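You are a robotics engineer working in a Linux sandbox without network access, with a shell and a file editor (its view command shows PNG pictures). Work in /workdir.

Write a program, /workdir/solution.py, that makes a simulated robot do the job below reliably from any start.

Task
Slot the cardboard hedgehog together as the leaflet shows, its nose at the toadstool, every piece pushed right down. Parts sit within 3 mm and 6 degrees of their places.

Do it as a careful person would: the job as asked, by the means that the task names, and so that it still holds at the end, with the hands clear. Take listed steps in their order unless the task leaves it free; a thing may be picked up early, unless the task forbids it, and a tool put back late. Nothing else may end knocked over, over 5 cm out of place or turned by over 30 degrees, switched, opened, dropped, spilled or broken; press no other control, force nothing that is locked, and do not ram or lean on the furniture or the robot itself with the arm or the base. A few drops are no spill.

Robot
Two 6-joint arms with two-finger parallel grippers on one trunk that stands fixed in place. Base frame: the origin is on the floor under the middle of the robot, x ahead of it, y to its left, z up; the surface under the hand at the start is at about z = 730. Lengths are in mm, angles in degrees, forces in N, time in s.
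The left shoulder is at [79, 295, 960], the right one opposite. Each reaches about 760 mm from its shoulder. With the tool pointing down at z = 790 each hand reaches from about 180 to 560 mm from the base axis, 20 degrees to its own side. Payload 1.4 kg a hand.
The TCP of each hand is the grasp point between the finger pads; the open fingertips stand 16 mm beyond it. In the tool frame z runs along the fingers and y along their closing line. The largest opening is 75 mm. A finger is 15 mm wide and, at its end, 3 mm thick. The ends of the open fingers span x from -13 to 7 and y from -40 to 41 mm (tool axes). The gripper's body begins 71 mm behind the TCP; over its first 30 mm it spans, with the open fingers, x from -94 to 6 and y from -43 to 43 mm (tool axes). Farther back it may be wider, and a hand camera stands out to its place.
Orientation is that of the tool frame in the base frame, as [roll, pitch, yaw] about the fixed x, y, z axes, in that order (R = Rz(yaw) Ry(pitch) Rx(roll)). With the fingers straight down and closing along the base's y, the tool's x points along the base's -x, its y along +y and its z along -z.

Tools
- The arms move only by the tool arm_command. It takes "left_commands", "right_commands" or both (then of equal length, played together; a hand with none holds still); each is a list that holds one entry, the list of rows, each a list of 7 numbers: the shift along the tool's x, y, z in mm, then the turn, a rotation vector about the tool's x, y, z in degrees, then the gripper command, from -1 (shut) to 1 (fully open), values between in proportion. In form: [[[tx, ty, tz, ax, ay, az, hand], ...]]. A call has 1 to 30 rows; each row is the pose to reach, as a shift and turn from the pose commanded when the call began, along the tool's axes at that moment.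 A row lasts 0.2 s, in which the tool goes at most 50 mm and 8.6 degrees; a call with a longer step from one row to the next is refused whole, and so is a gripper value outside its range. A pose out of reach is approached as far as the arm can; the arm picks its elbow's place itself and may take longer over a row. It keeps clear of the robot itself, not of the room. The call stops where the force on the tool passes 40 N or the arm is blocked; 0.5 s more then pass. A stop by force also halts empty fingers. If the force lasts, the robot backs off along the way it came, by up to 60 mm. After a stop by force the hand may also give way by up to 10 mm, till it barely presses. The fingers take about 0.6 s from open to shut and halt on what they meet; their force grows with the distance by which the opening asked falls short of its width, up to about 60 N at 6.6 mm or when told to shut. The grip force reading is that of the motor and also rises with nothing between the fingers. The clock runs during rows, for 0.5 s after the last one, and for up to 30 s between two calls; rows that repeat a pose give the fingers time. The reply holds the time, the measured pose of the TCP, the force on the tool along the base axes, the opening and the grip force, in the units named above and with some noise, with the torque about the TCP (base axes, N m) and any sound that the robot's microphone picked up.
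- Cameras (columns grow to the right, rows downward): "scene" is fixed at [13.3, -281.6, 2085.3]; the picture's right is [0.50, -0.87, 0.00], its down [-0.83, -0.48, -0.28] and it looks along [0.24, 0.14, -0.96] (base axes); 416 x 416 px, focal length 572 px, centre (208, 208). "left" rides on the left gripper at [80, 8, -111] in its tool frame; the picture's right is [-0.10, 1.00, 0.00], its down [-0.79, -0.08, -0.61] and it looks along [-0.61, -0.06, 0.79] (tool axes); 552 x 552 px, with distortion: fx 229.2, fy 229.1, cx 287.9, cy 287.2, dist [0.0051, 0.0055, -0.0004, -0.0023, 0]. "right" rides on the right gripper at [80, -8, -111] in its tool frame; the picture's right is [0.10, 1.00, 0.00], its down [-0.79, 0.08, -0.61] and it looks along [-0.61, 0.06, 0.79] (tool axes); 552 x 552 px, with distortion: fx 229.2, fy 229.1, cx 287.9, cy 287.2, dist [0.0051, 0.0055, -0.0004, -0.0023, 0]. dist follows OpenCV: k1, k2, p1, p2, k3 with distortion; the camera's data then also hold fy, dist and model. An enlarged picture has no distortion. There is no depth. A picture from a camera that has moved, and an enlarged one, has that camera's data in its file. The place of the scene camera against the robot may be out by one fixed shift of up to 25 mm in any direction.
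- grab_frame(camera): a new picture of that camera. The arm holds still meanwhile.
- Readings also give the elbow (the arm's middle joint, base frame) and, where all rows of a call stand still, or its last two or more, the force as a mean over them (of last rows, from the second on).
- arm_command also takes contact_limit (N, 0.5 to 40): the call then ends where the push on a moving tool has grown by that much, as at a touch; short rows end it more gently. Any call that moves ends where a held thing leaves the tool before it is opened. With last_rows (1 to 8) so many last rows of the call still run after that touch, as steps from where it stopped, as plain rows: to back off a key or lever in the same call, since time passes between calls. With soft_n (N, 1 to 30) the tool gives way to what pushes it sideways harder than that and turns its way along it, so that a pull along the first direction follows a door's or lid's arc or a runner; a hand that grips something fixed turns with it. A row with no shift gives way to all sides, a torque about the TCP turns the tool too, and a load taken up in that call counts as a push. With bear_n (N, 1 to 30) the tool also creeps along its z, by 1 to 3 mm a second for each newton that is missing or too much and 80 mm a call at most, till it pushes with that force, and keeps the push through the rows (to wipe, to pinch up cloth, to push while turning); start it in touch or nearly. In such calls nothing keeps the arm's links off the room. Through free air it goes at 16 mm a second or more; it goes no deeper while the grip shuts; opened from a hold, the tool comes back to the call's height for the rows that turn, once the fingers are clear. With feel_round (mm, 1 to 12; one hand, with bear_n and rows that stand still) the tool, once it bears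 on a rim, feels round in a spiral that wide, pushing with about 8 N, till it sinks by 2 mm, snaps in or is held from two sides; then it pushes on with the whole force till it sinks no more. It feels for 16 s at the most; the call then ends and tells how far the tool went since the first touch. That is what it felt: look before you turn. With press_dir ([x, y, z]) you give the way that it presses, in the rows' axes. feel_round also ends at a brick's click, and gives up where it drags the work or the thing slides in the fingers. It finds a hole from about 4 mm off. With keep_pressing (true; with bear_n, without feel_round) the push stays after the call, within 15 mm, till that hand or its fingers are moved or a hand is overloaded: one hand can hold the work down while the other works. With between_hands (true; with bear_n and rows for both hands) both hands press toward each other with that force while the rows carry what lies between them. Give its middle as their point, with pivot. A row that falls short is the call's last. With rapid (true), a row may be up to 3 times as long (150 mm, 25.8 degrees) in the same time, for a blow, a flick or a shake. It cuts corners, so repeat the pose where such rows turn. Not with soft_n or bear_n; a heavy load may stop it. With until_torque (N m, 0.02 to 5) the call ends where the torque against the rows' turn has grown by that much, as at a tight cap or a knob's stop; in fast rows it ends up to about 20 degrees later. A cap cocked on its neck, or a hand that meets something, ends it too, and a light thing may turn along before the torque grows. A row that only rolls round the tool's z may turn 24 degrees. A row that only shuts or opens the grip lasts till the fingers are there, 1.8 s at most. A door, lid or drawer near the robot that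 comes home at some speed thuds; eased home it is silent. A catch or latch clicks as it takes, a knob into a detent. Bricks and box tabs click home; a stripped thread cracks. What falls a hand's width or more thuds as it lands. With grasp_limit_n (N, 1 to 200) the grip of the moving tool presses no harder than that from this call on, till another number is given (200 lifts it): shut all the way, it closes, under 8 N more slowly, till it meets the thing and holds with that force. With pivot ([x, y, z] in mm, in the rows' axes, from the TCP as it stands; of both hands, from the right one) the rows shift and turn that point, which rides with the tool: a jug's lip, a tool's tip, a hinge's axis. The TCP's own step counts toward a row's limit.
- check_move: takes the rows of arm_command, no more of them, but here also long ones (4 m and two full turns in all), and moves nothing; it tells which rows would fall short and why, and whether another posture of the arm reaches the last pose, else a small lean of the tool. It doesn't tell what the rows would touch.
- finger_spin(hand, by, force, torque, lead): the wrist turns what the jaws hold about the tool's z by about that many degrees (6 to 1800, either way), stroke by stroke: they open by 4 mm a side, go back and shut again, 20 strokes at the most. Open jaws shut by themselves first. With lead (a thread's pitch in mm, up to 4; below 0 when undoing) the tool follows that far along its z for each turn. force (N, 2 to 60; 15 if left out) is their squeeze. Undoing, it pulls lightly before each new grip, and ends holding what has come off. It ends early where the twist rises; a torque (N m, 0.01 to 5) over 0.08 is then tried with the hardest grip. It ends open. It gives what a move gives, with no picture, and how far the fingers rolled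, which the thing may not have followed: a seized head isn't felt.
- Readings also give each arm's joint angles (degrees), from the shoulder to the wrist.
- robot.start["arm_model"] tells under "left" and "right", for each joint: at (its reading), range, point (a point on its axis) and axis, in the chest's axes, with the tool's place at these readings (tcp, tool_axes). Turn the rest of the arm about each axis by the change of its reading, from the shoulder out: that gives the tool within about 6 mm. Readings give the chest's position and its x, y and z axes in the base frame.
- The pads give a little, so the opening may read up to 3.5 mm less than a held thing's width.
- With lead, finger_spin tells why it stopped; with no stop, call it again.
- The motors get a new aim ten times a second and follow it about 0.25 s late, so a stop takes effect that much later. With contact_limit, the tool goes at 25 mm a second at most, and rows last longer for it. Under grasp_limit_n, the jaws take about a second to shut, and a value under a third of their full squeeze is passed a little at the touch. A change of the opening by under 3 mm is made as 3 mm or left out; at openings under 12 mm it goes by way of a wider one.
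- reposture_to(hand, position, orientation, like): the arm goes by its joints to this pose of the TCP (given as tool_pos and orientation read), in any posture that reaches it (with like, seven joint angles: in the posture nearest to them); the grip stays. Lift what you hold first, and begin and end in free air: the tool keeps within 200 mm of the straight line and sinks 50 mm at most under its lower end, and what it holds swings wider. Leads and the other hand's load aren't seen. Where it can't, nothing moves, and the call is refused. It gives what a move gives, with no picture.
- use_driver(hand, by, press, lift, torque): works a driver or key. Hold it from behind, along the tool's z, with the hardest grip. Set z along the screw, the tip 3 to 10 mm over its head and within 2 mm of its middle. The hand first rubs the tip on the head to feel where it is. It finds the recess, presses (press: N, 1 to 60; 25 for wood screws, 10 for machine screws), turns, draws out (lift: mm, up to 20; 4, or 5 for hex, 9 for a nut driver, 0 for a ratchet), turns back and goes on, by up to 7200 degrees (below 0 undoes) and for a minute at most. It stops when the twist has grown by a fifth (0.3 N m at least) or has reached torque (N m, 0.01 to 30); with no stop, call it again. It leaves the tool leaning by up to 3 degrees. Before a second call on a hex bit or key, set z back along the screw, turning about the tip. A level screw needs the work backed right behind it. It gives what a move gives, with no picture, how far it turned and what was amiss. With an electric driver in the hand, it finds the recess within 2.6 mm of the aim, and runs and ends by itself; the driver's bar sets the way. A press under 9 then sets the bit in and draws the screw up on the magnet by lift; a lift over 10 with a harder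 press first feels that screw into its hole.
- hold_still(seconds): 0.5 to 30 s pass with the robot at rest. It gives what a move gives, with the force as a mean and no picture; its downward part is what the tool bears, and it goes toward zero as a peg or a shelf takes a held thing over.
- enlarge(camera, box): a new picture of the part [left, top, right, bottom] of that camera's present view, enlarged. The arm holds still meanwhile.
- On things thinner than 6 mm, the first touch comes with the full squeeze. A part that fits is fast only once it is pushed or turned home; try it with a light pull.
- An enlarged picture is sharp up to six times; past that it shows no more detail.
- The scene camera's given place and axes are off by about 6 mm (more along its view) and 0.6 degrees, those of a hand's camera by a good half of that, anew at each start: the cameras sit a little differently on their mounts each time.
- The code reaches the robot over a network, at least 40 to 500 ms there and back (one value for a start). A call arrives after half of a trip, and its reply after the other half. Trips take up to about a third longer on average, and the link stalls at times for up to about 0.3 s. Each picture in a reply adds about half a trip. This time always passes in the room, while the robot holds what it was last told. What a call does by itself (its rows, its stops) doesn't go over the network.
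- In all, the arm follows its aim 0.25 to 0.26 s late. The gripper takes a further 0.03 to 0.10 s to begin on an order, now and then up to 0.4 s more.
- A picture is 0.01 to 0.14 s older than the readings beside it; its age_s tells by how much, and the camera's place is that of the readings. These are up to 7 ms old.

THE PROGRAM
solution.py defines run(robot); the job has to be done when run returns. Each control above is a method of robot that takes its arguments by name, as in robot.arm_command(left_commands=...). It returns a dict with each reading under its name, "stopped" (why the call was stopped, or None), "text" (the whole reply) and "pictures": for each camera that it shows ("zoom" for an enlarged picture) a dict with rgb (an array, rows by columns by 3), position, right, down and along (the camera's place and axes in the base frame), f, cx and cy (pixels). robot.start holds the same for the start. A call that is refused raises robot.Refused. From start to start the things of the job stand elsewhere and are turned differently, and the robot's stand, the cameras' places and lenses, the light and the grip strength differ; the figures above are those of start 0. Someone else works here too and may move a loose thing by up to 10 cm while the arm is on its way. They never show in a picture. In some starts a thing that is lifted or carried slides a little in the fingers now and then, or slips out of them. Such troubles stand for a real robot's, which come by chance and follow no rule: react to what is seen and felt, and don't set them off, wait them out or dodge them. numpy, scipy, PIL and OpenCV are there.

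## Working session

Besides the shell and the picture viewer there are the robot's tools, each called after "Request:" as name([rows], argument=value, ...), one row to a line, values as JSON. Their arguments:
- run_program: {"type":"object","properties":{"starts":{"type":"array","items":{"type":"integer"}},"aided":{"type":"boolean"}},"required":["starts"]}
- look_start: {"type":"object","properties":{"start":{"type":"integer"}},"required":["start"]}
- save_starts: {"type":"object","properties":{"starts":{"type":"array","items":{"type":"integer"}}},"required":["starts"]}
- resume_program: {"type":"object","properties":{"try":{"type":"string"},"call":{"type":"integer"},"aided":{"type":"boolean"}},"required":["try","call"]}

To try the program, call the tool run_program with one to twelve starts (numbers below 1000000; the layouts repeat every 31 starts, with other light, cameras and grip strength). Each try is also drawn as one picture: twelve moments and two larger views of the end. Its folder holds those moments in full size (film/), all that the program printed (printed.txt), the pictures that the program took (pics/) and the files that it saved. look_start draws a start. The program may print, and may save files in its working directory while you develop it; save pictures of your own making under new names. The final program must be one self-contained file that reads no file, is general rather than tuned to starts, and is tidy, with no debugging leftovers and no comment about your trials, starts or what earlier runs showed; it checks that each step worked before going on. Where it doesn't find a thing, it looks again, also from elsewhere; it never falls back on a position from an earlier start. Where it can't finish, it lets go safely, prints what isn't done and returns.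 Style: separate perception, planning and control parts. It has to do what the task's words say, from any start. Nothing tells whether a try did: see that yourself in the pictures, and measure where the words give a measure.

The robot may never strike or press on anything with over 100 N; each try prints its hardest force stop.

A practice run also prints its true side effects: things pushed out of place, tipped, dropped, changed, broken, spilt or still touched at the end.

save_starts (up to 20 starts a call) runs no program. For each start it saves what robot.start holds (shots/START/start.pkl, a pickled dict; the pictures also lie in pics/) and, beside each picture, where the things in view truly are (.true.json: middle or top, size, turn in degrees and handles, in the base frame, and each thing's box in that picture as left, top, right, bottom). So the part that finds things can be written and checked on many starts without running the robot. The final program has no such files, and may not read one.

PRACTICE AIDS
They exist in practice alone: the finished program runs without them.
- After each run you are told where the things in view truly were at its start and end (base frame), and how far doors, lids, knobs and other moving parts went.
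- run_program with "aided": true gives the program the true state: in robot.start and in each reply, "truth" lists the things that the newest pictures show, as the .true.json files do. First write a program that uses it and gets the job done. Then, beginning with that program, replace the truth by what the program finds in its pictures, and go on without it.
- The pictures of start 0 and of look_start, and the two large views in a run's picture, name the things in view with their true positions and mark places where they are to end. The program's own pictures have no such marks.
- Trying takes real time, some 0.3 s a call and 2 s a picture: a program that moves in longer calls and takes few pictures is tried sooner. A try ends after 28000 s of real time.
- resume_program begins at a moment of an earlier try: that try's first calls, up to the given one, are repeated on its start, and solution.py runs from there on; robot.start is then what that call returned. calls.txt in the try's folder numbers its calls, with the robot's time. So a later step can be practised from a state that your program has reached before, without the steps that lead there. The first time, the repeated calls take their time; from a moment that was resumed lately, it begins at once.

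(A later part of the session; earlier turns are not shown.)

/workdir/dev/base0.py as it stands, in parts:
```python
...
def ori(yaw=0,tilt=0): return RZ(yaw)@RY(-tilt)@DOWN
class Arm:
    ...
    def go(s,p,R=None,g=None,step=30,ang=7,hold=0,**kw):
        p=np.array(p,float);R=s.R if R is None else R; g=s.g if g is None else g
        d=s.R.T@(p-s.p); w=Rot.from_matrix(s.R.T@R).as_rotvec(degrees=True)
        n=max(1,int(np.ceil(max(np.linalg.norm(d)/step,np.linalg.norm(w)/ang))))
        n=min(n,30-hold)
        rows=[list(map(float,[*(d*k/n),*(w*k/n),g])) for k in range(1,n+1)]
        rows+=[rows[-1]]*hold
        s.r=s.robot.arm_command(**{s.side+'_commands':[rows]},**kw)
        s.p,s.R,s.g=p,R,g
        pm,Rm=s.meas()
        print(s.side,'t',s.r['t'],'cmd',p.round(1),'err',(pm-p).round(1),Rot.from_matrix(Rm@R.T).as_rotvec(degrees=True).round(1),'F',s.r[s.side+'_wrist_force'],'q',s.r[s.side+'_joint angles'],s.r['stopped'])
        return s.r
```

Request:
run_program(starts=[5])

```text
start 5: the program ran to its end; ended at 67 s after 53 calls; force stops 0; side effects: none; picture: runs/006_start5/film.png
truly, at the start (base frame, mm): leg arch middle [500.0, 260.0, 778.0], turned -90.0 degrees; leg arch middle [500.0, -360.0, 778.0], turned -90.0 degrees; hedgehog flank middle [350.0, -43.0, 773.0], turned -90.0 degrees; hedgehog flank middle [295.0, -43.0, 773.0], turned -90.0 degrees; yellow spiny rib middle [500.0, 170.0, 777.0], turned -90.0 degrees; orange spiny rib middle [500.0, 125.0, 781.0], turned -90.0 degrees; red spiny rib middle [335.0, 215.0, 785.0], turned -90.0 degrees; brown spiny rib middle [335.0, 125.0, 788.0], turned -90.0 degrees; brown spiny rib middle [335.0, -315.0, 788.0], turned -90.0 degrees; red spiny rib middle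 [335.0, -225.0, 785.0], turned -90.0 degrees; orange spiny rib middle [500.0, -270.0, 781.0], turned -90.0 degrees; yellow spiny rib middle [335.0, -270.0, 777.0], turned -90.0 degrees; ear piece middle [500.0, 215.0, 775.0], turned -90.0 degrees; nose piece middle [500.0, -225.0, 767.0], turned -90.0 degrees; card apple middle [335.0, -360.0, 783.0], turned 0.0 degrees; card toadstool middle [335.0, 260.0, 776.0], turned 0.0 degrees
truly, at the end (base frame, mm): leg arch middle [500.0, 260.0, 778.0], turned -90.0 degrees; leg arch middle [500.0, -360.0, 778.0], turned -90.0 degrees; hedgehog flank middle [350.0, -43.0, 773.0], turned -90.0 degrees; hedgehog flank middle [295.0, -43.0, 773.0], turned -90.0 degrees; yellow spiny rib middle [500.0, 170.0, 777.0], turned -90.0 degrees; orange spiny rib middle [500.0, 125.0, 781.0], turned -90.0 degrees; red spiny rib middle [335.0, 215.0, 785.0], turned -90.0 degrees; brown spiny rib middle [335.0, 125.0, 788.0], turned -90.0 degrees; red spiny rib middle [335.0, -225.0, 785.0], turned -90.0 degrees; orange spiny rib middle [500.0, -270.0, 781.0], turned -90.0 degrees; ear piece middle [500.0, 215.0, 775.0], turned -90.0 degrees; nose piece middle [500.0, -225.0, 767.0], turned -90.0 degrees; card toadstool middle [335.0, 260.0, 776.0], turned 0.0 degrees; meadow plinth middle [475.0, -50.0, 759.0], turned -90.0 degrees; hedgehog board middle [415.0, -50.0, 747.0], turned -90.0 degrees; hedgehog leaflet middle [695.0, 68.0, 863.0], turned -90.0 degrees
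.2] [-0.4, 0.18, 0.61] 75.0
   still t 43.5 [-0.7  0.8  3.5] [ 0.2 -0.2  0.2] [-0.38, 0.13, 0.58] 75.0
right t 44.4 cmd [450.  -80.5 890. ] err [-1.4  0.4 -2. ] [-0.   0.1  0.1] F [-0.8, 0.1, -1.2] q [30.5, 33.2, 0.0, 82.2, 47.3, 99.9, 28.9] None
   still t 45.7 [-1.4  0.4 -2. ] [-0.   0.1  0.1] [-0.42, -0.18, -0.53] 75.0
   still t 47.0 [-1.4  0.4 -2. ] [-0.   0.1  0.1] [-0.39, -0.14, -0.38] 75.0
right t 50.3 cmd [450.  -80.5 865. ] err [-0.5  1.   3.2] [ 0.2 -0.2  0.2] F [0.3, -0.3, -0.1] q [30.5, 34.1, 0.0, 85.5, 42.7, 99.9, 28.8] None
   still t 51.6 [-0.4  1.1  3.2] [ 0.2 -0.3  0.2] [-0.14, 0.13, 0.57] 75.0
   still t 52.8 [-0.4  1.1  3.2] [ 0.2 -0.3  0.2] [-0.28, 0.05, 0.64] 75.0
right t 54.2 cmd [450.  -80.5 865. ] err [-0.6  0.6  0.8] [ 0.3 -0.1  0.1] F [-0.3, 0.0, 0.5] q [30.4, 34.3, 0.0, 85.7, 42.4, 99.7, 28.8] None
asked 20 19.6 0.1 54.2
right t 55.4 cmd [450.  -80.5 865. ] err [-0.5  0.5  0.9] [ 0.  -0.2  0.2] F [-1.0, -0.6, -0.5] q [30.5, 34.3, 0.0, 85.7, 42.4, 100.0, 28.8] None
asked 12 11.6 0.0 55.4
right t 56.5 cmd [450.  -80.5 865. ] err [-0.3  0.1  0.3] [ 0.  -0.2  0.1] F [-0.1, 0.0, 0.5] q [30.4, 34.3, 0.0, 85.9, 42.2, 100.0, 28.8] None
asked 8 9.0 0.0 56.5
right t 58.0 cmd [450.  -80.5 865. ] err [-0.3  0.1  0.3] [-0.  -0.   0.2] F [0.2, 0.5, 0.4] q [30.4, 34.4, 0.0, 85.6, 42.5, 99.9, 28.6] None
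asked 5 5.7 0.0 58.0
right t 59.0 cmd [450.  -80.5 865. ] err [-0.4  0.1  0.3] [-0.  -0.   0.2] F [0.5, -0.3, -0.1] q [30.4, 34.4, 0.0, 85.6, 42.5, 99.9, 28.6] None
asked 7 5.7 0.1 59.0
right t 60.4 cmd [450.  -80.5 865. ] err [-0.4  0.3  0.3] [0.1 0.  0.1] F [-0.6, -0.2, -0.7] q [30.4, 34.4, 0.0, 85.6, 42.5, 99.9, 28.7] None
asked 9 9.3 0.0 60.4
right t 61.9 cmd [450.  -80.5 865. ] err [-0.5  0.5  0.3] [0.1 0.  0.2] F [-0.2, 0.1, 0.5] q [30.4, 34.4, 0.0, 85.6, 42.5, 99.9, 28.7] None
asked 12 12.4 0.1 61.9
right t 63.1 cmd [450.  -80.5 865. ] err [-0.5  0.3  0.2] [0.1 0.  0.2] F [-0.1, 0.1, -0.6] q [30.4, 34.4, 0.0, 85.6, 42.5, 99.8, 28.7] None
asked 3 2.8 0.1 63.1
right t 64.5 cmd [450.  -80.5 865. ] err [-0.6  0.5  0.2] [0.1 0.  0.2] F [-0.2, 0.4, -0.5] q [30.4, 34.4, 0.0, 85.6, 42.5, 99.8, 28.7] None
asked 0 0.0 44.2 64.5
right t 66.0 cmd [450.  -80.5 865. ] err [-0.6  0.6  0.2] [0.1 0.  0.3] F [0.6, 0.1, -0.3] q [30.4, 34.4, 0.0, 85.6, 42.5, 99.8, 28.7] None
asked 4 4.0 0.1 66.0
right t 67.0 cmd [450.  -80.5 865. ] err [-0.8  0.6  0. ] [-0.   0.   0.3] F [-3.0, -0.9, 0.2] q [30.5, 34.5, 0.0, 85.6, 42.5, 99.9, 28.6] None
asked 6 6.0 0.1 67.0
```

```bash
cd /workdir; d=$(ls -d runs/*/ | tail -1); cut -c1-110 $d/printed.txt | head -42
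```

```text
right t 2.1 cmd [450. -80. 900.] err [-2.1  0.7  0.7] [0.1 0.  0.1] F [-3.4, -1.5, 0.2] q [30.6, 32.4, 0.0, 80
   still t 3.3 [-2.2  0.9  1. ] [0.1 0.  0.1] [-1.04, -0.35, 0.0] 75.0
   still t 4.6 [-2.2  0.8  1. ] [0.1 0.  0.1] [-1.14, -0.57, 0.1] 75.0
   still t 5.9 [-2.1  0.8  1. ] [0.1 0.  0.1] [-1.46, -0.31, 0.09] 75.0
   still t 7.1 [-2.1  0.8  0.9] [0.1 0.  0.1] [-1.34, -0.22, -0.14] 75.0
   still t 8.4 [-2.1  0.8  0.9] [0.1 0.  0.1] [-0.86, -0.51, 0.05] 75.0
right t 9.3 cmd [450.  -79.5 900. ] err [-2.1  0.3  0.9] [0.1 0.  0.1] F [-1.7, -0.4, 0.7] q [30.6, 32.4, 0.0,
   still t 10.6 [-2.   0.3  0.9] [0.1 0.  0.1] [-0.88, -0.61, 0.12] 75.0
   still t 11.9 [-2.   0.3  0.9] [0.1 0.  0.1] [-1.08, -0.56, -0.12] 75.0
right t 12.9 cmd [450. -79. 900.] err [-1.3  0.6  1.1] [ 0.2 -0.1  0.2] F [-1.2, -1.6, -0.4] q [30.7, 32.6, 0.
   still t 14.1 [-1.3  0.6  1.2] [ 0.2 -0.1  0.2] [-1.48, -0.68, -0.33] 75.0
   still t 15.4 [-1.2  0.6  1.2] [ 0.2 -0.1  0.2] [-1.2, -0.73, -0.46] 75.0
right t 16.4 cmd [450.  -78.5 900. ] err [-1.1  0.6  1.3] [ 0.2 -0.1  0.2] F [-2.3, -1.4, -0.1] q [30.7, 32.6,
   still t 17.6 [-1.1  0.6  1.3] [ 0.2 -0.1  0.2] [-1.34, -0.71, -0.37] 75.0
   still t 18.9 [-0.9  0.5  1.2] [ 0.2 -0.1  0.2] [-1.31, -0.56, -0.23] 75.0
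right t 19.9 cmd [450. -79. 900.] err [-0.8  0.7  1.2] [ 0.2 -0.2  0.2] F [-1.1, -1.2, 0.1] q [30.7, 32.6, 0.0
   still t 21.2 [-0.7  0.7  1.2] [ 0.2 -0.2  0.2] [-1.33, -0.71, -0.3] 75.0
   still t 22.4 [-0.7  0.7  1.2] [ 0.2 -0.2  0.2] [-1.32, -0.77, -0.32] 75.0
right t 23.4 cmd [450.  -79.5 900. ] err [-0.6  0.8  1.1] [ 0.2 -0.1  0.2] F [-0.1, 0.1, 0.3] q [30.6, 32.6, 0
   still t 24.6 [-0.7  0.8  1. ] [ 0.2 -0.1  0.2] [0.04, 0.4, 0.21] 75.0
   still t 25.9 [-0.7  0.8  1. ] [ 0.2 -0.1  0.2] [0.47, 0.45, 0.0] 75.0
right t 26.9 cmd [450.  -80.5 900. ] err [-0.4  1.3  0.9] [ 0.1 -0.1  0.1] F [0.0, -0.3, 0.9] q [30.5, 32.6, 0
   still t 28.2 [-0.4  1.3  1. ] [ 0.1 -0.1  0.1] [-0.55, -0.14, 0.29] 75.0
   still t 29.4 [-0.4  1.2  0.9] [ 0.1 -0.1  0.1] [-0.21, -0.12, 0.19] 75.0
right t 30.4 cmd [451.  -80.5 900. ] err [-1.4  1.2  0.9] [ 0.1 -0.1  0.1] F [0.1, 0.0, 0.3] q [30.5, 32.6, 0.
   still t 31.6 [-1.4  1.2  0.9] [ 0.1 -0.1  0.1] [0.14, 0.09, -0.1] 75.0
   still t 32.9 [-1.4  1.2  0.9] [ 0.1 -0.1  0.1] [-0.2, 0.05, -0.05] 75.0
right t 33.9 cmd [450.  -80.5 900. ] err [-0.4  1.2  0.9] [ 0.1 -0.1  0.1] F [-0.9, -0.5, 0.3] q [30.5, 32.6, 
   still t 35.2 [-0.4  1.1  0.9] [ 0.1 -0.1  0.1] [-0.21, -0.19, 0.09] 75.0
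   still t 36.4 [-0.7  1.2  0.7] [ 0.1 -0.1  0.1] [0.8, 0.73, 0.33] 75.0
right t 37.4 cmd [450.  -80.5 890. ] err [-0.2  1.   3. ] [ 0.2 -0.3  0.1] F [0.2, 0.2, 0.5] q [30.5, 32.8, 0.
   still t 38.7 [-0.4  1.2  3.1] [ 0.2 -0.3  0.2] [0.14, 0.12, 0.53] 75.0
   still t 40.0 [-0.4  1.1  3. ] [ 0.2 -0.3  0.2] [-0.17, -0.14, 0.48] 75.0
right t 41.0 cmd [450.  -80.5 880. ] err [-0.9  1.3  3.3] [ 0.2 -0.2  0.2] F [-1.7, -0.7, 0.5] q [30.6, 33.2, 
   still t 42.2 [-0.7  0.8  3.6] [ 0.2 -0.2  0.2] [-0.4, 0.18, 0.61] 75.0
   still t 43.5 [-0.7  0.8  3.5] [ 0.2 -0.2  0.2] [-0.38, 0.13, 0.58] 75.0
right t 44.4 cmd [450.  -80.5 890. ] err [-1.4  0.4 -2. ] [-0.   0.1  0.1] F [-0.8, 0.1, -1.2] q [30.5, 33.2, 
   still t 45.7 [-1.4  0.4 -2. ] [-0.   0.1  0.1] [-0.42, -0.18, -0.53] 75.0
   still t 47.0 [-1.4  0.4 -2. ] [-0.   0.1  0.1] [-0.39, -0.14, -0.38] 75.0
right t 50.3 cmd [450.  -80.5 865. ] err [-0.5  1.   3.2] [ 0.2 -0.2  0.2] F [0.3, -0.3, -0.1] q [30.5, 34.1, 
   still t 51.6 [-0.4  1.1  3.2] [ 0.2 -0.3  0.2] [-0.14, 0.13, 0.57] 75.0
   still t 52.8 [-0.4  1.1  3.2] [ 0.2 -0.3  0.2] [-0.28, 0.05, 0.64] 75.0
```

```bash
cd /workdir; sed -i "s/,'q',s.r\[s.side+'_joint angles'\]//" dev/base0.py; cat dev/base0.py > solution.py; cat >> solution.py <<'E'
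def run(robot):
    np.set_printoptions(suppress=True,linewidth=170)
    L=Arm(robot,'left');R=Arm(robot,'right')
    R.go([450,-80,900],ori(0,20))
    for i in range(4): R.go(R.p)
    R.go(R.p,hold=10);R.go(R.p,hold=20)
    for d in ([0,0,-10],[0,0,-10],[0,1,0],[0,-2,0],[2,0,0],[-1,0,0],[0,0,10]):
        R.go(R.p+d,hold=3);R.go(R.p,hold=3);R.go(R.p,hold=8)
    print('slow')
    for i in range(3): R.go(R.p+[0,0,-10],step=.5)
    print('contact')
    for i in range(2): R.go(R.p+[0,0,-10],step=2,contact_limit=5)
    print(R.r['text'])
E
```

```text
(no output)
```

Request:
run_program(starts=[7])

```text
start 7: the program ran to its end; ended at 67 s after 33 calls; force stops 0; side effects: none; picture: runs/007_start7/film.png
truly, at the start (base frame, mm): leg arch middle [500.0, 310.0, 778.0], turned -90.0 degrees; leg arch middle [500.0, -310.0, 778.0], turned -90.0 degrees; hedgehog flank middle [350.0, 7.0, 773.0], turned -90.0 degrees; hedgehog flank middle [295.0, 7.0, 773.0], turned -90.0 degrees; yellow spiny rib middle [500.0, 220.0, 777.0], turned -90.0 degrees; orange spiny rib middle [500.0, 175.0, 781.0], turned -90.0 degrees; red spiny rib middle [335.0, 265.0, 785.0], turned -90.0 degrees; brown spiny rib middle [335.0, 175.0, 788.0], turned -90.0 degrees; brown spiny rib middle [335.0, -265.0, 788.0], turned -90.0 degrees; red spiny rib middle [335.0, -175.0, 785.0], turned -90.0 degrees; orange spiny rib middle [500.0, -220.0, 781.0], turned -90.0 degrees; yellow spiny rib middle [335.0, -220.0, 777.0], turned -90.0 degrees; ear piece middle [500.0, 265.0, 775.0], turned -90.0 degrees; nose piece middle [500.0, -175.0, 767.0], turned -90.0 degrees; card apple middle [335.0, -310.0, 783.0], turned 0.0 degrees; card toadstool middle [335.0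, 310.0, 776.0], turned 0.0 degrees
truly, at the end (base frame, mm): leg arch middle [500.0, 310.0, 778.0], turned -90.0 degrees; leg arch middle [500.0, -310.0, 778.0], turned -90.0 degrees; hedgehog flank middle [350.0, 7.0, 773.0], turned -90.0 degrees; hedgehog flank middle [295.0, 7.0, 773.0], turned -90.0 degrees; yellow spiny rib middle [500.0, 220.0, 777.0], turned -90.0 degrees; orange spiny rib middle [500.0, 175.0, 781.0], turned -90.0 degrees; red spiny rib middle [335.0, 265.0, 785.0], turned -90.0 degrees; brown spiny rib middle [335.0, 175.0, 788.0], turned -90.0 degrees; brown spiny rib middle [335.0, -265.0, 788.0], turned -90.0 degrees; red spiny rib middle [335.0, -175.0, 785.0], turned -90.0 degrees; orange spiny rib middle [500.0, -220.0, 781.0], turned -90.0 degrees; yellow spiny rib middle [335.0, -220.0, 777.0], turned -90.0 degrees; ear piece middle [500.0, 265.0, 775.0], turned -90.0 degrees; nose piece middle [500.0, -175.0, 767.0], turned -90.0 degrees; card apple middle [335.0, -310.0, 783.0], turned 0.0 degrees; card toadstool middle [335.0, 310.0, 776.0], turned 0.0 degrees
 -0.2] F [-0.7, -0.8, -0.8] None
right t 29.2 cmd [450. -79. 880.] err [-0.8  0.1  2.1] [ 0.1  0.1 -0.2] F [-0.6, -1.0, 0.5] None
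right t 30.6 cmd [450. -81. 880.] err [-0.2  1.   2. ] [ 0.1  0.1 -0.3] F [0.5, -0.2, -0.2] None
right t 32.0 cmd [450. -81. 880.] err [-0.2  1.   2. ] [ 0.1  0.1 -0.3] F [0.5, 1.2, 0.2] None
right t 34.4 cmd [450. -81. 880.] err [-0.3  1.   2. ] [ 0.1  0.1 -0.3] F [0.3, 0.3, 0.6] None
right t 35.8 cmd [452. -81. 880.] err [-0.6  1.7  1.5] [ 0.1 -0.  -0.3] F [-1.4, -0.5, 0.3] None
right t 37.2 cmd [452. -81. 880.] err [-0.6  1.7  1.5] [ 0.1 -0.  -0.3] F [-1.4, -0.1, 0.7] None
right t 39.6 cmd [452. -81. 880.] err [-0.5  1.7  1.5] [ 0.1 -0.  -0.3] F [-0.6, -0.8, 0.0] None
right t 41.0 cmd [451. -81. 880.] err [0.5 1.5 1.6] [ 0.1 -0.  -0.3] F [-0.1, 1.3, 1.0] None
right t 42.3 cmd [451. -81. 880.] err [0.5 1.5 1.6] [ 0.1 -0.  -0.3] F [-0.2, -1.1, 0.5] None
right t 44.7 cmd [451. -81. 880.] err [0.5 1.5 1.5] [ 0.1 -0.  -0.3] F [0.3, -0.2, 0.7] None
right t 46.1 cmd [451. -81. 890.] err [-0.6  0.5 -3.6] [-0.2  0.5 -0.3] F [-0.8, 0.6, -0.2] None
right t 47.5 cmd [451. -81. 890.] err [-0.5  0.5 -3.6] [-0.2  0.5 -0.3] F [0.5, 0.1, -1.4] None
right t 49.9 cmd [451. -81. 890.] err [-0.5  0.5 -3.5] [-0.2  0.5 -0.3] F [-0.2, -0.2, -0.5] None
slow
right t 54.5 cmd [451. -81. 880.] err [0.1 1.1 2. ] [ 0.   0.2 -0.2] F [-0.5, 0.3, 1.1] None
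right t 59.1 cmd [451. -81. 870.] err [0.4 1.1 3.8] [ 0.2 -0.2 -0.1] F [-1.0, 0.3, 0.3] None
right t 63.6 cmd [451. -81. 860.] err [0.9 0.7 2.5] [ 0.2 -0.2 -0.1] F [1.1, 1.4, -0.3] None
contact
right t 65.2 cmd [451. -81. 850.] err [1.  0.8 2.3] [ 0.2 -0.3 -0.1] F [0.1, -0.2, -0.3] None
right t 66.8 cmd [451. -81. 840.] err [0.9 1.1 2.9] [ 0.2 -0.3 -0.1] F [0.2, 1.1, 0.8] None
t: 66.8
left_tool_pos: [311.2, 242.6, 1001.1]
left_orientation: [-179.9, 0.0, -179.9]
left_wrist_force: [-0.8, -0.4, -0.2]
left_moment: [0.02, 0.0, -0.04]
left_opening: 75.0
left_grasp_force: 0.0
left_joint angles: [10.9, 6.4, 0.0, 93.1, 80.5, 89.9, 11.1]
left_elbow: [107.9, 291.1, 1221.9]
right_tool_pos: [451.9, -79.9, 842.9]
right_orientation: [179.8, 20.3, 179.8]
right_wrist_force: [0.2, 1.1, 0.8]
right_moment: [-0.01, 0.01, 0.03]
right_opening: 75.0
right_grasp_force: 0.1
right_joint angles: [30.3, 36.2, 0.0, 88.1, 37.9, 100.0, 28.9]
right_elbow: [212.1, -211.1, 1173.2]
right joints allow a turn about the tool's z of: [90.0, -150.0]
chest position: [0.0, 0.2, 960.0]
chest axes: [[1.0, 0.0, 0.0], [0.0, 1.0, 0.0], [0.0, 0.0, 1.0]]
```

```bash
cd /workdir; d=$(ls -d runs/*/ | tail -1); cut -c1-110 $d/printed.txt | head -34
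```

```text
right t 3.0 cmd [450. -80. 900.] err [-2.2  0.6  1. ] [ 0.1  0.1 -0.2] F [-4.8, -3.5, -0.4] None
right t 3.8 cmd [450. -80. 900.] err [-1.7 -0.1  0.1] [ 0.1  0.2 -0.2] F [1.9, 1.2, -0.6] None
right t 4.5 cmd [450. -80. 900.] err [-1.9  0.4 -0.1] [ 0.   0.2 -0.2] F [-0.8, -1.0, -0.3] None
right t 5.3 cmd [450. -80. 900.] err [-1.9  0.4 -0.1] [ 0.   0.2 -0.2] F [-1.0, -0.6, 0.7] None
right t 6.2 cmd [450. -80. 900.] err [-1.9  0.4  0. ] [ 0.   0.2 -0.2] F [-0.9, -0.4, 0.7] None
right t 9.0 cmd [450. -80. 900.] err [-2.   0.5  0.1] [ 0.1  0.2 -0.2] F [-0.2, -1.4, -1.1] None
right t 13.8 cmd [450. -80. 900.] err [-2.   0.5  0.1] [ 0.1  0.2 -0.2] F [-0.3, -1.4, -0.1] None
right t 15.1 cmd [450. -80. 890.] err [-0.8  0.8  2.9] [ 0.2 -0.  -0.1] F [0.0, 0.3, -0.6] None
right t 16.5 cmd [450. -80. 890.] err [-0.9  0.8  2.9] [ 0.2 -0.  -0.1] F [0.6, -0.2, 1.0] None
right t 18.9 cmd [450. -80. 890.] err [-0.9  0.8  2.8] [ 0.2 -0.  -0.1] F [-0.4, -1.0, 1.0] None
right t 20.3 cmd [450. -80. 880.] err [-0.9  0.5  2.3] [ 0.1 -0.  -0.3] F [0.1, -0.3, -0.1] None
right t 21.7 cmd [450. -80. 880.] err [-0.9  0.5  2.2] [ 0.1 -0.  -0.3] F [0.8, -0.9, 0.3] None
right t 24.1 cmd [450. -80. 880.] err [-0.9  0.5  2.2] [ 0.1 -0.  -0.3] F [-0.1, -0.3, 0.0] None
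right t 25.5 cmd [450. -79. 880.] err [-0.8  0.   2.1] [ 0.1  0.1 -0.2] F [-1.2, 0.0, 0.6] None
right t 26.9 cmd [450. -79. 880.] err [-0.8  0.   2.1] [ 0.1  0.1 -0.2] F [-0.7, -0.8, -0.8] None
right t 29.2 cmd [450. -79. 880.] err [-0.8  0.1  2.1] [ 0.1  0.1 -0.2] F [-0.6, -1.0, 0.5] None
right t 30.6 cmd [450. -81. 880.] err [-0.2  1.   2. ] [ 0.1  0.1 -0.3] F [0.5, -0.2, -0.2] None
right t 32.0 cmd [450. -81. 880.] err [-0.2  1.   2. ] [ 0.1  0.1 -0.3] F [0.5, 1.2, 0.2] None
right t 34.4 cmd [450. -81. 880.] err [-0.3  1.   2. ] [ 0.1  0.1 -0.3] F [0.3, 0.3, 0.6] None
right t 35.8 cmd [452. -81. 880.] err [-0.6  1.7  1.5] [ 0.1 -0.  -0.3] F [-1.4, -0.5, 0.3] None
right t 37.2 cmd [452. -81. 880.] err [-0.6  1.7  1.5] [ 0.1 -0.  -0.3] F [-1.4, -0.1, 0.7] None
right t 39.6 cmd [452. -81. 880.] err [-0.5  1.7  1.5] [ 0.1 -0.  -0.3] F [-0.6, -0.8, 0.0] None
right t 41.0 cmd [451. -81. 880.] err [0.5 1.5 1.6] [ 0.1 -0.  -0.3] F [-0.1, 1.3, 1.0] None
right t 42.3 cmd [451. -81. 880.] err [0.5 1.5 1.6] [ 0.1 -0.  -0.3] F [-0.2, -1.1, 0.5] None
right t 44.7 cmd [451. -81. 880.] err [0.5 1.5 1.5] [ 0.1 -0.  -0.3] F [0.3, -0.2, 0.7] None
right t 46.1 cmd [451. -81. 890.] err [-0.6  0.5 -3.6] [-0.2  0.5 -0.3] F [-0.8, 0.6, -0.2] None
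right t 47.5 cmd [451. -81. 890.] err [-0.5  0.5 -3.6] [-0.2  0.5 -0.3] F [0.5, 0.1, -1.4] None
right t 49.9 cmd [451. -81. 890.] err [-0.5  0.5 -3.5] [-0.2  0.5 -0.3] F [-0.2, -0.2, -0.5] None
slow
right t 54.5 cmd [451. -81. 880.] err [0.1 1.1 2. ] [ 0.   0.2 -0.2] F [-0.5, 0.3, 1.1] None
right t 59.1 cmd [451. -81. 870.] err [0.4 1.1 3.8] [ 0.2 -0.2 -0.1] F [-1.0, 0.3, 0.3] None
right t 63.6 cmd [451. -81. 860.] err [0.9 0.7 2.5] [ 0.2 -0.2 -0.1] F [1.1, 1.4, -0.3] None
contact
right t 65.2 cmd [451. -81. 850.] err [1.  0.8 2.3] [ 0.2 -0.3 -0.1] F [0.1, -0.2, -0.3] None
```

```bash
cd /workdir
cat > dev/c1_geom.py <<'E'
"""Slots the cardboard hedgehog together on its plinth, in the order of the leaflet.

Lengths are in mm, angles in degrees, forces in N. Poses are 4x4 matrices in the kit frame: its
origin lies on the mat under the middle of the plinth, y points to the nose and z up.
"""
import cv2
import numpy as np
from scipy.ndimage import gaussian_filter1d
from scipy.spatial.transform import Rotation

# ======================================================================================
# Geometry
# ======================================================================================


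def turn(vector):
    """The rotation matrix of a rotation vector."""
    return cv2.Rodrigues(np.radians(np.asarray(vector, float)))[0]


def turn_of(matrix):
    """The rotation vector of a rotation matrix."""
    return Rotation.from_matrix(matrix).as_rotvec(degrees=True)


def pose(position=(0, 0, 0), rotation=(0, 0, 0)):
    """A pose from a position and a rotation vector or matrix."""
    rotation = np.asarray(rotation, float)
    result = np.eye(4)
    result[:3, :3] = turn(rotation) if rotation.ndim == 1 else rotation
    result[:3, 3] = position
    return result


def squared_up(matrix):
    """The rotation nearest to a matrix of rounded numbers."""
    u, _, v = np.linalg.svd(np.asarray(matrix, float))
    return u @ v


def inverse(a):
    return pose(-a[:3, :3].T @ a[:3, 3], a[:3, :3].T)


def carry(a, points):
    return np.asarray(points, float) @ a[:3, :3].T + a[:3, 3]


def nudged(a, step):
    """The pose shifted and turned about its own origin, along the outer frame's axes."""
    return pose(a[:3, 3] + step[:3], turn(step[3:]) @ a[:3, :3])


def raised(a, height):
    return pose((0, 0, height)) @ a


def gap(a, b):
    """The step with which nudged() takes a to b."""
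    return np.r_[b[:3, 3] - a[:3, 3], turn_of(b[:3, :3] @ a[:3, :3].T)]


def between(a, b, share):
    return nudged(a, gap(a, b) * share)


def samples(a, b, spacing, margin):
    """Points along the line from a to b, and its direction at each."""
    a, b = np.asarray(a, float), np.asarray(b, float)
    length = np.linalg.norm(b - a)
    margin = min(margin, 0.35 * length)
    count = max(1, round((length - 2 * margin) / spacing))
    along = margin + (np.arange(count) + 0.5) / count * (length - 2 * margin)
    direction = (b - a) / length
    return a + along[:, None] * direction, np.tile(direction, (count, 1))


def joined(parts):
    return tuple(np.concatenate(column) for column in zip(*parts))


def loop_samples(corners, spacing, margin):
    return joined([samples(a, b, spacing, margin) for a, b in zip(corners, np.roll(corners, -1, 0))])


def rectangle(x, y, half_x, half_y, z):
    return np.array([[x - half_x, y - half_y, z], [x + half_x, y - half_y, z],
                     [x + half_x, y + half_y, z], [x - half_x, y + half_y, z]], float)


class Chain:
    """The kinematics of one arm in the base frame, from the robot's arm model."""

    def __init__(self, start, side):
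        model = start["arm_model"][side]
        self.used = [i for i, axis in enumerate(model["axis"]) if np.linalg.norm(axis) > 0.5]
        chest = pose(start["chest position"], squared_up(np.transpose(start["chest axes"])))
        self.home = np.array(model["at"])[self.used]
        self.limits = np.array(model["range"])[self.used]
        self.points = carry(chest, np.array(model["point"])[self.used])
        axes = np.array(model["axis"])[self.used] @ chest[:3, :3].T
        self.axes = axes / np.linalg.norm(axes, axis=1)[:, None]
        self.tool = chest @ pose(model["tcp"], squared_up(np.transpose(model["tool_axes"])))

    def forward(self, joints):
        """The tool's pose, and how it moves for a degree of each joint."""
        link, axes, points = np.eye(4), [], []
        for axis, point, angle in zip(self.axes, self.points, joints - self.home):
            axes.append(link[:3, :3] @ axis)
            points.append(carry(link, point))
            rotation = turn(axis * angle)
            link = link @ pose(point - rotation @ point, rotation)
        tool = link @ self.tool
        axes = np.array(axes)
        return tool, np.vstack([np.radians(np.cross(axes, tool[:3, 3] - np.array(points))).T, axes.T])

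    def solve(self, goal, joints, slack=0.0):
        """The joint angles nearest to a pose, and by how much they miss it."""
        weight = np.array([1, 1, 1, 3, 3, 3.0])
        for _ in range(30):
            tool, jacobian = self.forward(joints)
            miss = gap(tool, goal) * weight
            if np.abs(miss).max() < 0.005:
                break
            jacobian = jacobian * weight[:, None]
            step = np.linalg.solve(jacobian.T @ jacobian + 0.02 * np.eye(6), jacobian.T @ miss)
            step *= min(1, 20 / max(np.abs(step).max(), 1e-9))
            joints = np.clip(joints + step, self.limits[:, 0] - slack, self.limits[:, 1] + slack)
        return joints, np.abs(miss).max()


E
cat > dev/c3_see.py <<'E'
# ======================================================================================
# Perception
# ======================================================================================


class View:
    """A picture with its lens; 'pose' is where the camera stood in the kit frame."""

    def __init__(self, picture):
        self.rgb = np.asarray(picture["rgb"], np.float32)
        axes = np.transpose([picture["right"], picture["down"], picture["along"]])
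        self.reported = pose(picture["position"], squared_up(axes))
        self.pose = self.reported
        self.focal = np.array([picture["f"], picture.get("fy", picture["f"])])
        self.centre = np.array([picture["cx"], picture["cy"]]) - 0.5
        self.distortion = np.array(picture.get("dist", np.zeros(5)), float)
        self.size = np.array(self.rgb.shape[1::-1])
        self.smooth = cv2.GaussianBlur(self.rgb, (0, 0), 1.2)

    def project(self, points, camera=None):
        """The pixels of points, and whether they lie in front of the lens."""
        local = carry(inverse(self.pose if camera is None else camera), points)
        depth = np.maximum(local[..., 2], 1.0)
        x, y = local[..., 0] / depth, local[..., 1] / depth
        k1, k2, p1, p2, k3 = self.distortion
        r2 = np.minimum(x * x + y * y, 6.0)
        radial = 1 + r2 * (k1 + r2 * (k2 + r2 * k3))
        bent = np.stack([x * radial + 2 * p1 * x * y + p2 * (r2 + 2 * x * x),
                         y * radial + p1 * (r2 + 2 * y * y) + 2 * p2 * x * y], -1)
        return bent * self.focal + self.centre, (local[..., 2] > 20) & (r2 < 4.5)

    def inside(self, pixels, margin):
        return ((pixels > margin) & (pixels < self.size - 1 - margin)).all(-1)


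def read_at(image, pixels):
    """The image's values at an array (n, m, 2) or (n, 2) of pixels."""
    grid = np.asarray(pixels, np.float32)
    if grid.ndim == 2:
        return read_at(image, grid[:, None])[:, 0]
    if len(grid) == 0:
        return np.zeros(grid.shape[:2] + image.shape[2:], np.float32)
    return cv2.remap(image, grid, None, cv2.INTER_LINEAR, borderMode=cv2.BORDER_REPLICATE)


def find_edges(view, image, points, directions, reach, ridge=False, blur=1.0, along=2):
    """Searches the image across each projected edge sample for a step that rises to the edge's
    left, or for a bright ridge. Gives the samples' indices, pixels, normals and strengths."""
    pixels, ahead = view.project(points)
    tangent = view.project(points + 0.1 * directions)[0] - pixels
    tangent /= np.linalg.norm(tangent, axis=1)[:, None] + 1e-9
    index = np.flatnonzero(ahead & view.inside(pixels, reach + 3))
    pixels, tangent = pixels[index], tangent[index]
    normal = tangent[:, ::-1] * [1, -1]
    offsets = np.arange(-np.ceil(reach) - 4, np.ceil(reach) + 4.01, 0.5)
    across = pixels[:, None] + offsets[:, None] * normal[:, None]
    profile = np.mean([read_at(image, across + k * tangent[:, None]) for k in range(-along, along + 1)], 0)
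    slope = gaussian_filter1d(profile, 2 * blur, axis=1, order=1, mode="nearest") * 2 * blur
    peak = score = slope
    if ridge:
        peak = -np.gradient(slope, axis=1) * 2 * blur
        score = peak - 0.5 * np.abs(slope)
    rows = np.arange(len(index))
    best = score[:, 8:-8].argmax(1) + 8
    before, top, after = (peak[rows, best + k] for k in (-1, 0, 1))
    fine = np.clip(0.5 * (before - after) / np.minimum(before - 2 * top + after, -1e-9), -1, 1)
    strength = np.where((best > 8) & (best < len(offsets) - 9), score[rows, best], 0)
    return index, pixels + (offsets[best] + 0.5 * fine)[:, None] * normal, normal, strength


def robust_fit(residuals, count, scale, spread, start=None, rounds=5):
    """Gauss-Newton with a Cauchy loss of the given scale, held to zero by priors of the given spread.
    Gives the parameters, the residuals and the parameters' covariance."""
    x = np.zeros(count) if start is None else np.array(start, float)
    prior = np.diag(1 / np.square(spread)) if np.ndim(spread) == 1 else np.linalg.inv(spread)
    r = residuals(x)
    jacobian = np.stack([(residuals(x + 0.01 * unit) - r) / 0.01 for unit in np.eye(count)], 1)
    for _ in range(rounds):
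        weighted = jacobian.T / (1 + (r / scale) ** 2) / scale ** 2
        information = weighted @ jacobian + prior
        x = x - np.linalg.solve(information, weighted @ r + prior @ x)
        r = residuals(x)
    return x, r, np.linalg.inv(information)


def is_plinth(rgb):
    red, green, blue = np.moveaxis(rgb, -1, 0)
    return (green > 1.2 * red) & (green > 1.45 * blue) & (green > 45)


def is_mat(rgb):
    red, green, blue = np.moveaxis(rgb, -1, 0)
    return (green > 1.1 * red) & (blue > 0.85 * red) & (green < 1.6 * blue) & (green > 20)


def locate_camera(view, guess, doubt, blockers=()):
    """Fits the camera's pose to the plinth's edges and the mat's grid, from a guess that may be
    out by 'doubt' mm on the mat. Gives the fit's covariance, or None if the picture doesn't fit."""
    green = np.log(view.rgb[..., 1] + 15)
    bright = np.log(view.rgb.sum(2) + 20)
    view.pose = guess
    eye = guess[:3, 3]
    rim = [a[unblocked(eye, PLINTH_EDGES[0], blockers, 1.5)] for a in PLINTH_EDGES]
    near = np.linalg.norm(GRID[0] - eye, axis=1) < 1.5 * view.focal[0]
    near[near] = unblocked(eye, GRID[0][near], [*blockers, PLINTH], 2.5)
    grid = [a[near] for a in GRID]
    to_pixels = view.focal[0] / max(eye[2], 150)
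    reaches = [r * to_pixels for r in (30, 18, 10, 6, 3.5) if r < 2 * doubt] + [3, 2]
    spread = np.array([1, 1, 1, 0.3, 0.3, 0.3]) * max(doubt, 2) / 3
    step = np.zeros(6)
    for reach in reaches:
        index, found, normal, strength = find_edges(view, green, *rim, reach)
        good = (strength > 0.04) & is_plinth(read_at(view.smooth, found + 3 * normal))
        seen = [(rim[0][index][good], found[good], normal[good])]
        if reach < 6.5 * to_pixels:
            index, found, normal, strength = find_edges(view, bright, *grid, min(reach, 4), ridge=True)
            good = (strength > 0.008) & is_mat(read_at(view.smooth, found + 2 * normal)) \
                & is_mat(read_at(view.smooth, found - 2 * normal))
            seen.append((grid[0][index][good], found[good], 0.6 * normal[good]))
        points, found, normal = joined(seen)
        if len(points) < 20:
            return None
        step, r, covariance = robust_fit(
            lambda s: ((view.project(points, nudged(guess, s))[0] - found) * normal).sum(1),
            6, max(0.3, reach / 6), spread, step)
        view.pose = nudged(guess, step)
    on_rim = len(seen[0][0])
    view.quality = (on_rim, len(r) - on_rim, float(np.mean(np.abs(r[:on_rim]) < 0.6)) if on_rim else 0.0,
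                    float(np.mean(np.abs(r[on_rim:]) < 0.3)))
    return covariance


E
cat > dev/c2_kit.py <<'E'
PLINTH_TOP=18.0
class Slab:
    def __init__(s,outline,thickness):
        s.outline=np.array(outline,float); s.half=thickness/2
        s.low=s.outline.min(0)-10
        shape=np.ceil((s.outline.max(0)+10-s.low)*2).astype(int)
        mask=np.ones(shape[::-1],np.uint8)
        cv2.fillPoly(mask,[np.round((s.outline-s.low)*2*16).astype(np.int32)],0,shift=4)
        s.distance=(cv2.distanceTransform(mask,cv2.DIST_L2,5)-cv2.distanceTransform(1-mask,cv2.DIST_L2,5))/2
def box(length,thick,height): return Slab([(-length/2,0),(length/2,0),(length/2,height),(-length/2,height)],thick)
PLINTH=(box(130,270,18),np.eye(4))
def unblocked(eye,points,blockers,margin):
    free=np.ones(len(points),bool)
    for slab,at in blockers:
        back=inverse(at); e=carry(back,eye); ray=carry(back,points)-e
        lo=np.r_[slab.low[0]+10,-slab.half,slab.low[1]+10]-margin; hi=np.r_[slab.outline[:,0].max(),slab.half,slab.outline[:,1].max()]+margin
        ray=np.where(np.abs(ray)<1e-9,1e-9,ray)
        a=(lo-e)/ray;b=(hi-e)/ray
        t0=np.maximum(np.minimum(a,b).max(1),0); t1=np.minimum(np.maximum(a,b).min(1),1)
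        hit=np.flatnonzero((t1>t0)&free)
        if len(hit)==0: continue
        t=t0[hit,None]+(t1-t0)[hit,None]*np.linspace(0,1,12)
        uv=(e+t[...,None]*ray[hit,None])[...,::2]
        free[hit]=read_at(slab.distance,(uv-slab.low)*2).min(1)>margin
    return free
PLINTH_EDGES=joined([loop_samples(rectangle(0,0,65,135,18),3.5,10)]+[loop_samples(rectangle(x,y,10.25,2.8,18)[::-1],2.2,1.3) for x in (-30,30) for y in (46,-69)]+[loop_samples(rectangle(-46,112,2.75,7.2,18)[::-1],2.2,1.3)])
GRID=joined([samples((x-.2,y-.3,.2),(x+19.8,y-.3,.2),5.5,2) for x in range(-210,90,20) for y in range(-340,341,20)]+[samples((x-.2,y-.3,.2),(x-.2,y+19.7,.2),5.5,2) for x in range(-210,91,20) for y in range(-340,340,20)])
E
cat > dev/c4_arm.py <<'E'
class Calibration:
    """Where an arm's camera truly is in the kit frame at given motor angles. The unknowns are the
    joints' offsets, the camera's seat and the kit's place; every located picture refines them."""
    SPREAD = np.array([2, 2, 2, 2, 2, 2, 4, 4, 4, 0.5, 0.5, 0.5, 20, 20, 8, 0.2, 0.2, 4.0])

    def __init__(self, chain, seat, kit):
        self.chain, self.seat, self.kit = chain, seat, kit
        self.values = np.zeros(18)
        self.sightings = []
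        self.rest = np.eye(4)

    def _camera(self, joints, values):
        tool = self.chain.forward(joints + values[:6])[0]
        return inverse(nudged(self.kit, values[12:])) @ tool @ nudged(self.seat, values[6:12])

    def camera(self, joints):
        return self._camera(joints, self.values) @ self.rest

    def joints(self, camera, near):
        """The motor angles that put the camera at a pose, and by how much they miss it."""
        tool = nudged(self.kit, self.values[12:]) @ camera @ inverse(nudged(self.seat, self.values[6:12]) @ self.rest)
        joints, miss = self.chain.solve(tool, near + self.values[:6], slack=5)
        return joints - self.values[:6], miss

    def learn(self, joints, camera):
        self.sightings = [s for s in self.sightings if np.abs(s[0] - joints).max() > 6][-14:] + [(joints, camera)]
        weight = np.array([1, 1, 1, 5, 5, 5.0])
        self.values = robust_fit(
            lambda v: np.concatenate([gap(self._camera(q, v), c) * weight for q, c in self.sightings]),
            18, 2.0, self.SPREAD, self.values, rounds=3)[0]
        self.rest = inverse(self._camera(joints, self.values)) @ camera


class Arm:
    def __init__(self, robot, side, kit):
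        self.robot, self.side = robot, side
        self.chain = Chain(robot.start, side)
        self.joints = self.chain.home.copy()
        self.note(robot.start)
        self.aim = self.joints.copy()
        self.width = 75.0
        self.seat = inverse(self.tool) @ View(robot.start["pictures"][side]).reported
        self.calibration = Calibration(self.chain, self.seat, kit)
        self.fingers = inverse(self.seat)
        self.lag = np.full(6, 0.25)
        self.log = []

    def note(self, reply):
        self.reply = reply
        rotation = Rotation.from_euler("xyz", reply[self.side + "_orientation"], degrees=True).as_matrix()
        self.tool = pose(reply[self.side + "_tool_pos"], rotation)
        read = np.array(reply[self.side + "_joint angles"])[self.chain.used]
        self.joints = self.chain.solve(self.tool, read, slack=5)[0]
        self.opening = reply[self.side + "_opening"]

    @property
    def hand(self):
        return self.calibration.camera(self.joints) @ self.fingers

    def joints_for(self, hand, near=None):
        return self.calibration.joints(hand @ inverse(self.fingers), self.joints if near is None else near)

    def play(self, aims, width=None, **options):
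        self.width = self.width if width is None else width
        for first in range(0, len(aims), 30):
            origin = inverse(self.chain.forward(self.aim)[0])
            rows = []
            for aim in aims[first:first + 30]:
                step = origin @ self.chain.forward(aim)[0]
                rows.append([*map(float, step[:3, 3]), *map(float, turn_of(step[:3, :3])), float(self.width / 37.5 - 1)])
            before = self.joints
            self.note(self.robot.arm_command(**{self.side + "_commands": [rows]}, **options))
            self.aim = aim
            self.log.append((before, self.joints, self.aim, self.reply[self.side+'_wrist_force'], self.reply[self.side+'_moment']))
            if self.reply["stopped"]:
                print('STOPPED', self.reply["stopped"])
                self.aim = self.joints.copy()
                return False
        return True

    def move(self, goal, pace=30.0, width=None, rest=1, **options):
        start = self.hand
        step = gap(start, goal)
        count = int(max(np.linalg.norm(step[:3]) / pace, np.linalg.norm(step[3:]) / 7)) + 1
        aims, joints, offset = [], self.joints, self.aim - self.joints
        for k in range(1, count + 1):
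            last = joints
            joints, miss = self.joints_for(between(start, goal, k / count), joints)
            if miss > 1 or (joints < self.chain.limits[:,0]+.5).any() or (joints > self.chain.limits[:,1]-.5).any():
                raise RuntimeError(f'out of reach {k}/{count} {joints.round(1)} {miss}')
            offset = np.clip(offset + (joints - last) * 8, -self.lag, self.lag)
            aims.append(joints + offset)
        return self.play(aims + aims[-1:] * rest, width, **options)

    def look(self, doubt=4, blockers=()):
        picture = self.robot.grab_frame(camera=self.side)["pictures"][self.side]
        view = View(picture)
        self.joints = self.chain.solve(view.reported @ inverse(self.seat), self.joints, slack=5)[0]
        guess = self.calibration.camera(self.joints)
        cov = locate_camera(view, guess, doubt, blockers)
        if cov is not None:
            self.calibration.learn(self.joints, view.pose)
            print(self.side, 'look', gap(guess, view.pose).round(1), np.round(view.quality,2), np.sqrt(np.diag(cov)).round(2))
        else: print('look failed')
        return view

    def zoom(self, box):
        view = View(self.robot.enlarge(camera=self.side, box=[float(b) for b in box])["pictures"]["zoom"])
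        self.joints = self.chain.solve(view.reported @ inverse(self.seat), self.joints, slack=5)[0]
        view.pose = self.calibration.camera(self.joints)
        return view

DOWN = np.diag([-1.0, 1, -1])
def facing(position, yaw=0, tilt=0):
    return pose(position, turn((0, 0, yaw)) @ turn((0, -tilt, 0)) @ DOWN)
E
cat > dev/t_shapes.py <<'E'
import pickle
def run(robot):
    np.set_printoptions(suppress=True,linewidth=170)
    kit=pose((475,-50,750))
    L=Arm(robot,'left',kit);R=Arm(robot,'right',kit)
    out={}
    def keep(name,v,extra=None): out[name]=dict(rgb=v.rgb.astype(np.uint8),pose=v.pose,focal=v.focal,centre=v.centre,dist=v.distortion,extra=extra)
    L.move(facing((-110,200,190),0,0)); L.look(25)
    L.move(facing((-60,220,150),-90,35)); L.look(12)
    R.move(facing((-110,-150,190),0,0)); R.look(25)
    R.move(facing((-60,-220,150),90,35)); R.look(12)
    L.move(facing((-40,140,130),-90,50)); L.look(6)
    def watch(o,point,size,name,extra):
        v=o.look(3); px=v.project(np.array(point))[0]; h=size*229/np.linalg.norm(point-v.pose[:3,3])/2
        keep(name,o.zoom([px[0]-h,px[1]-h,px[0]+h,px[1]+h]),extra)
    R.move(facing((-40,-40,100),0,0)); R.look(6); R.move(facing((-40,-40,100),0,0))
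    for w in (75,5):
        R.move(R.hand,width=w,rest=4); keep(f'own{w}',R.look(3),R.hand); keep(f'ownz{w}',R.zoom([200,200,380,380]),R.hand)
    watch(L,R.hand[:3,3]+[0,0,20],130,'side5',R.hand)
    R.move(facing((-40,-40,100),90,0)); R.look(6); R.move(facing((-40,-40,100),90,0))
    for w in (5,40):
        R.move(R.hand,width=w,rest=4); R.look(3); watch(L,R.hand[:3,3]+[0,0,20],130,f'front{w}',R.hand)
    out['logs']=(L.log,R.log)
    pickle.dump(out,open('out.pkl','wb'))
E
cat > dev/mk.sh <<'E'
#!/bin/bash
cd /workdir; cat dev/c[0-9]_*.py "$@" > solution.py; python3 -m py_compile solution.py
E
chmod +x dev/mk.sh; dev/mk.sh dev/t_shapes.py
```

```text
(no output)
```

Request:
run_program(starts=[5])

```text
start 5: the program ran to its end; ended at 39 s after 32 calls; force stops 0; side effects: none; picture: runs/008_start5/film.png
truly, at the start (base frame, mm): leg arch middle [500.0, 260.0, 778.0], turned -90.0 degrees; leg arch middle [500.0, -360.0, 778.0], turned -90.0 degrees; hedgehog flank middle [350.0, -43.0, 773.0], turned -90.0 degrees; hedgehog flank middle [295.0, -43.0, 773.0], turned -90.0 degrees; yellow spiny rib middle [500.0, 170.0, 777.0], turned -90.0 degrees; orange spiny rib middle [500.0, 125.0, 781.0], turned -90.0 degrees; red spiny rib middle [335.0, 215.0, 785.0], turned -90.0 degrees; brown spiny rib middle [335.0, 125.0, 788.0], turned -90.0 degrees; brown spiny rib middle [335.0, -315.0, 788.0], turned -90.0 degrees; red spiny rib middle [335.0, -225.0, 785.0], turned -90.0 degrees; orange spiny rib middle [500.0, -270.0, 781.0], turned -90.0 degrees; yellow spiny rib middle [335.0, -270.0, 777.0], turned -90.0 degrees; ear piece middle [500.0, 215.0, 775.0], turned -90.0 degrees; nose piece middle [500.0, -225.0, 767.0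], turned -90.0 degrees; card apple middle [335.0, -360.0, 783.0], turned 0.0 degrees; card toadstool middle [335.0, 260.0, 776.0], turned 0.0 degrees
truly, at the end (base frame, mm): leg arch middle [500.0, 260.0, 778.0], turned -90.0 degrees; leg arch middle [500.0, -360.0, 778.0], turned -90.0 degrees; hedgehog flank middle [350.0, -43.0, 773.0], turned -90.0 degrees; hedgehog flank middle [295.0, -43.0, 773.0], turned -90.0 degrees; orange spiny rib middle [500.0, 125.0, 781.0], turned -90.0 degrees; red spiny rib middle [335.0, 215.0, 785.0], turned -90.0 degrees; brown spiny rib middle [335.0, 125.0, 788.0], turned -90.0 degrees; brown spiny rib middle [335.0, -315.0, 788.0], turned -90.0 degrees; red spiny rib middle [335.0, -225.0, 785.0], turned -90.0 degrees; orange spiny rib middle [500.0, -270.0, 781.0], turned -90.0 degrees; yellow spiny rib middle [335.0, -270.0, 777.0], turned -90.0 degrees; nose piece middle [500.0, -225.0, 767.0], turned -90.0 degrees; card apple middle [335.0, -360.0, 783.0], turned 0.0 degrees; card toadstool middle [335.0, 260.0, 776.0], turned 0.0 degrees; meadow plinth middle [475.0, -50.0, 759.0], turned -90.0 degrees; hedgehog board middle [415.0, -50.0, 747.0], turned -90.0 degrees
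left look [5.7 0.5 2.7 0.2 2.4 0.1] [257.   432.     0.99   0.92] [0.34 0.2  0.17 0.03 0.06 0.01]
left look [-1.5  0.2  0.3  0.2 -0.6 -0. ] [257.   247.     0.82   0.89] [0.2  0.09 0.14 0.03 0.04 0.02]
right look [ 2.8 -1.  -1.  -1.1  0.1 -1.4] [265.   408.     0.97   0.96] [0.28 0.2  0.15 0.03 0.05 0.01]
right look [ 3.1  7.7  1.2  0.3 -0.2  0. ] [273.   251.     0.96   0.97] [0.2  0.09 0.17 0.03 0.05 0.02]
left look [ 0.5  1.3 -0.3  0.2  0.2  0.2] [271.   124.     0.87   0.86] [0.18 0.09 0.16 0.03 0.05 0.02]
right look [-3.2  0.2 -1.4 -0.2  0.2 -0.2] [236.   654.     0.96   0.94] [0.1  0.09 0.05 0.02 0.03 0.01]
right look [-0.8  1.2 -0.  -0.1 -0.   0.2] [237.   665.     0.96   0.95] [0.1  0.09 0.05 0.02 0.03 0.01]
right look [-0.2  0.1 -0.1 -0.   0.  -0. ] [264.   665.     0.97   0.96] [0.1  0.08 0.05 0.02 0.03 0.01]
left look [-0.1 -0.1 -0.4 -0.1 -0.  -0. ] [257.   120.     0.92   0.86] [0.17 0.09 0.16 0.03 0.05 0.02]
right look [-1.6 -1.5 -0.5  0.1  0.1 -0.3] [219.   363.     0.95   0.94] [0.14 0.11 0.05 0.03 0.03 0.01]
right look [-0.8  1.3  0.1  0.  -0.   0.2] [215.   372.     0.97   0.93] [0.14 0.11 0.05 0.03 0.03 0.01]
left look [ 0.2  0.1  0.1  0.   0.  -0. ] [271.   126.     0.89   0.8 ] [0.17 0.09 0.16 0.03 0.05 0.02]
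right look [-0.1 -0.   0.  -0.  -0.   0. ] [259.   372.     1.     0.93] [0.14 0.11 0.05 0.03 0.03 0.01]
left look [-0.2 -0.1 -0.  -0.  -0.   0. ] [270.   126.     0.88   0.78] [0.18 0.09 0.16 0.03 0.04 0.02]
```

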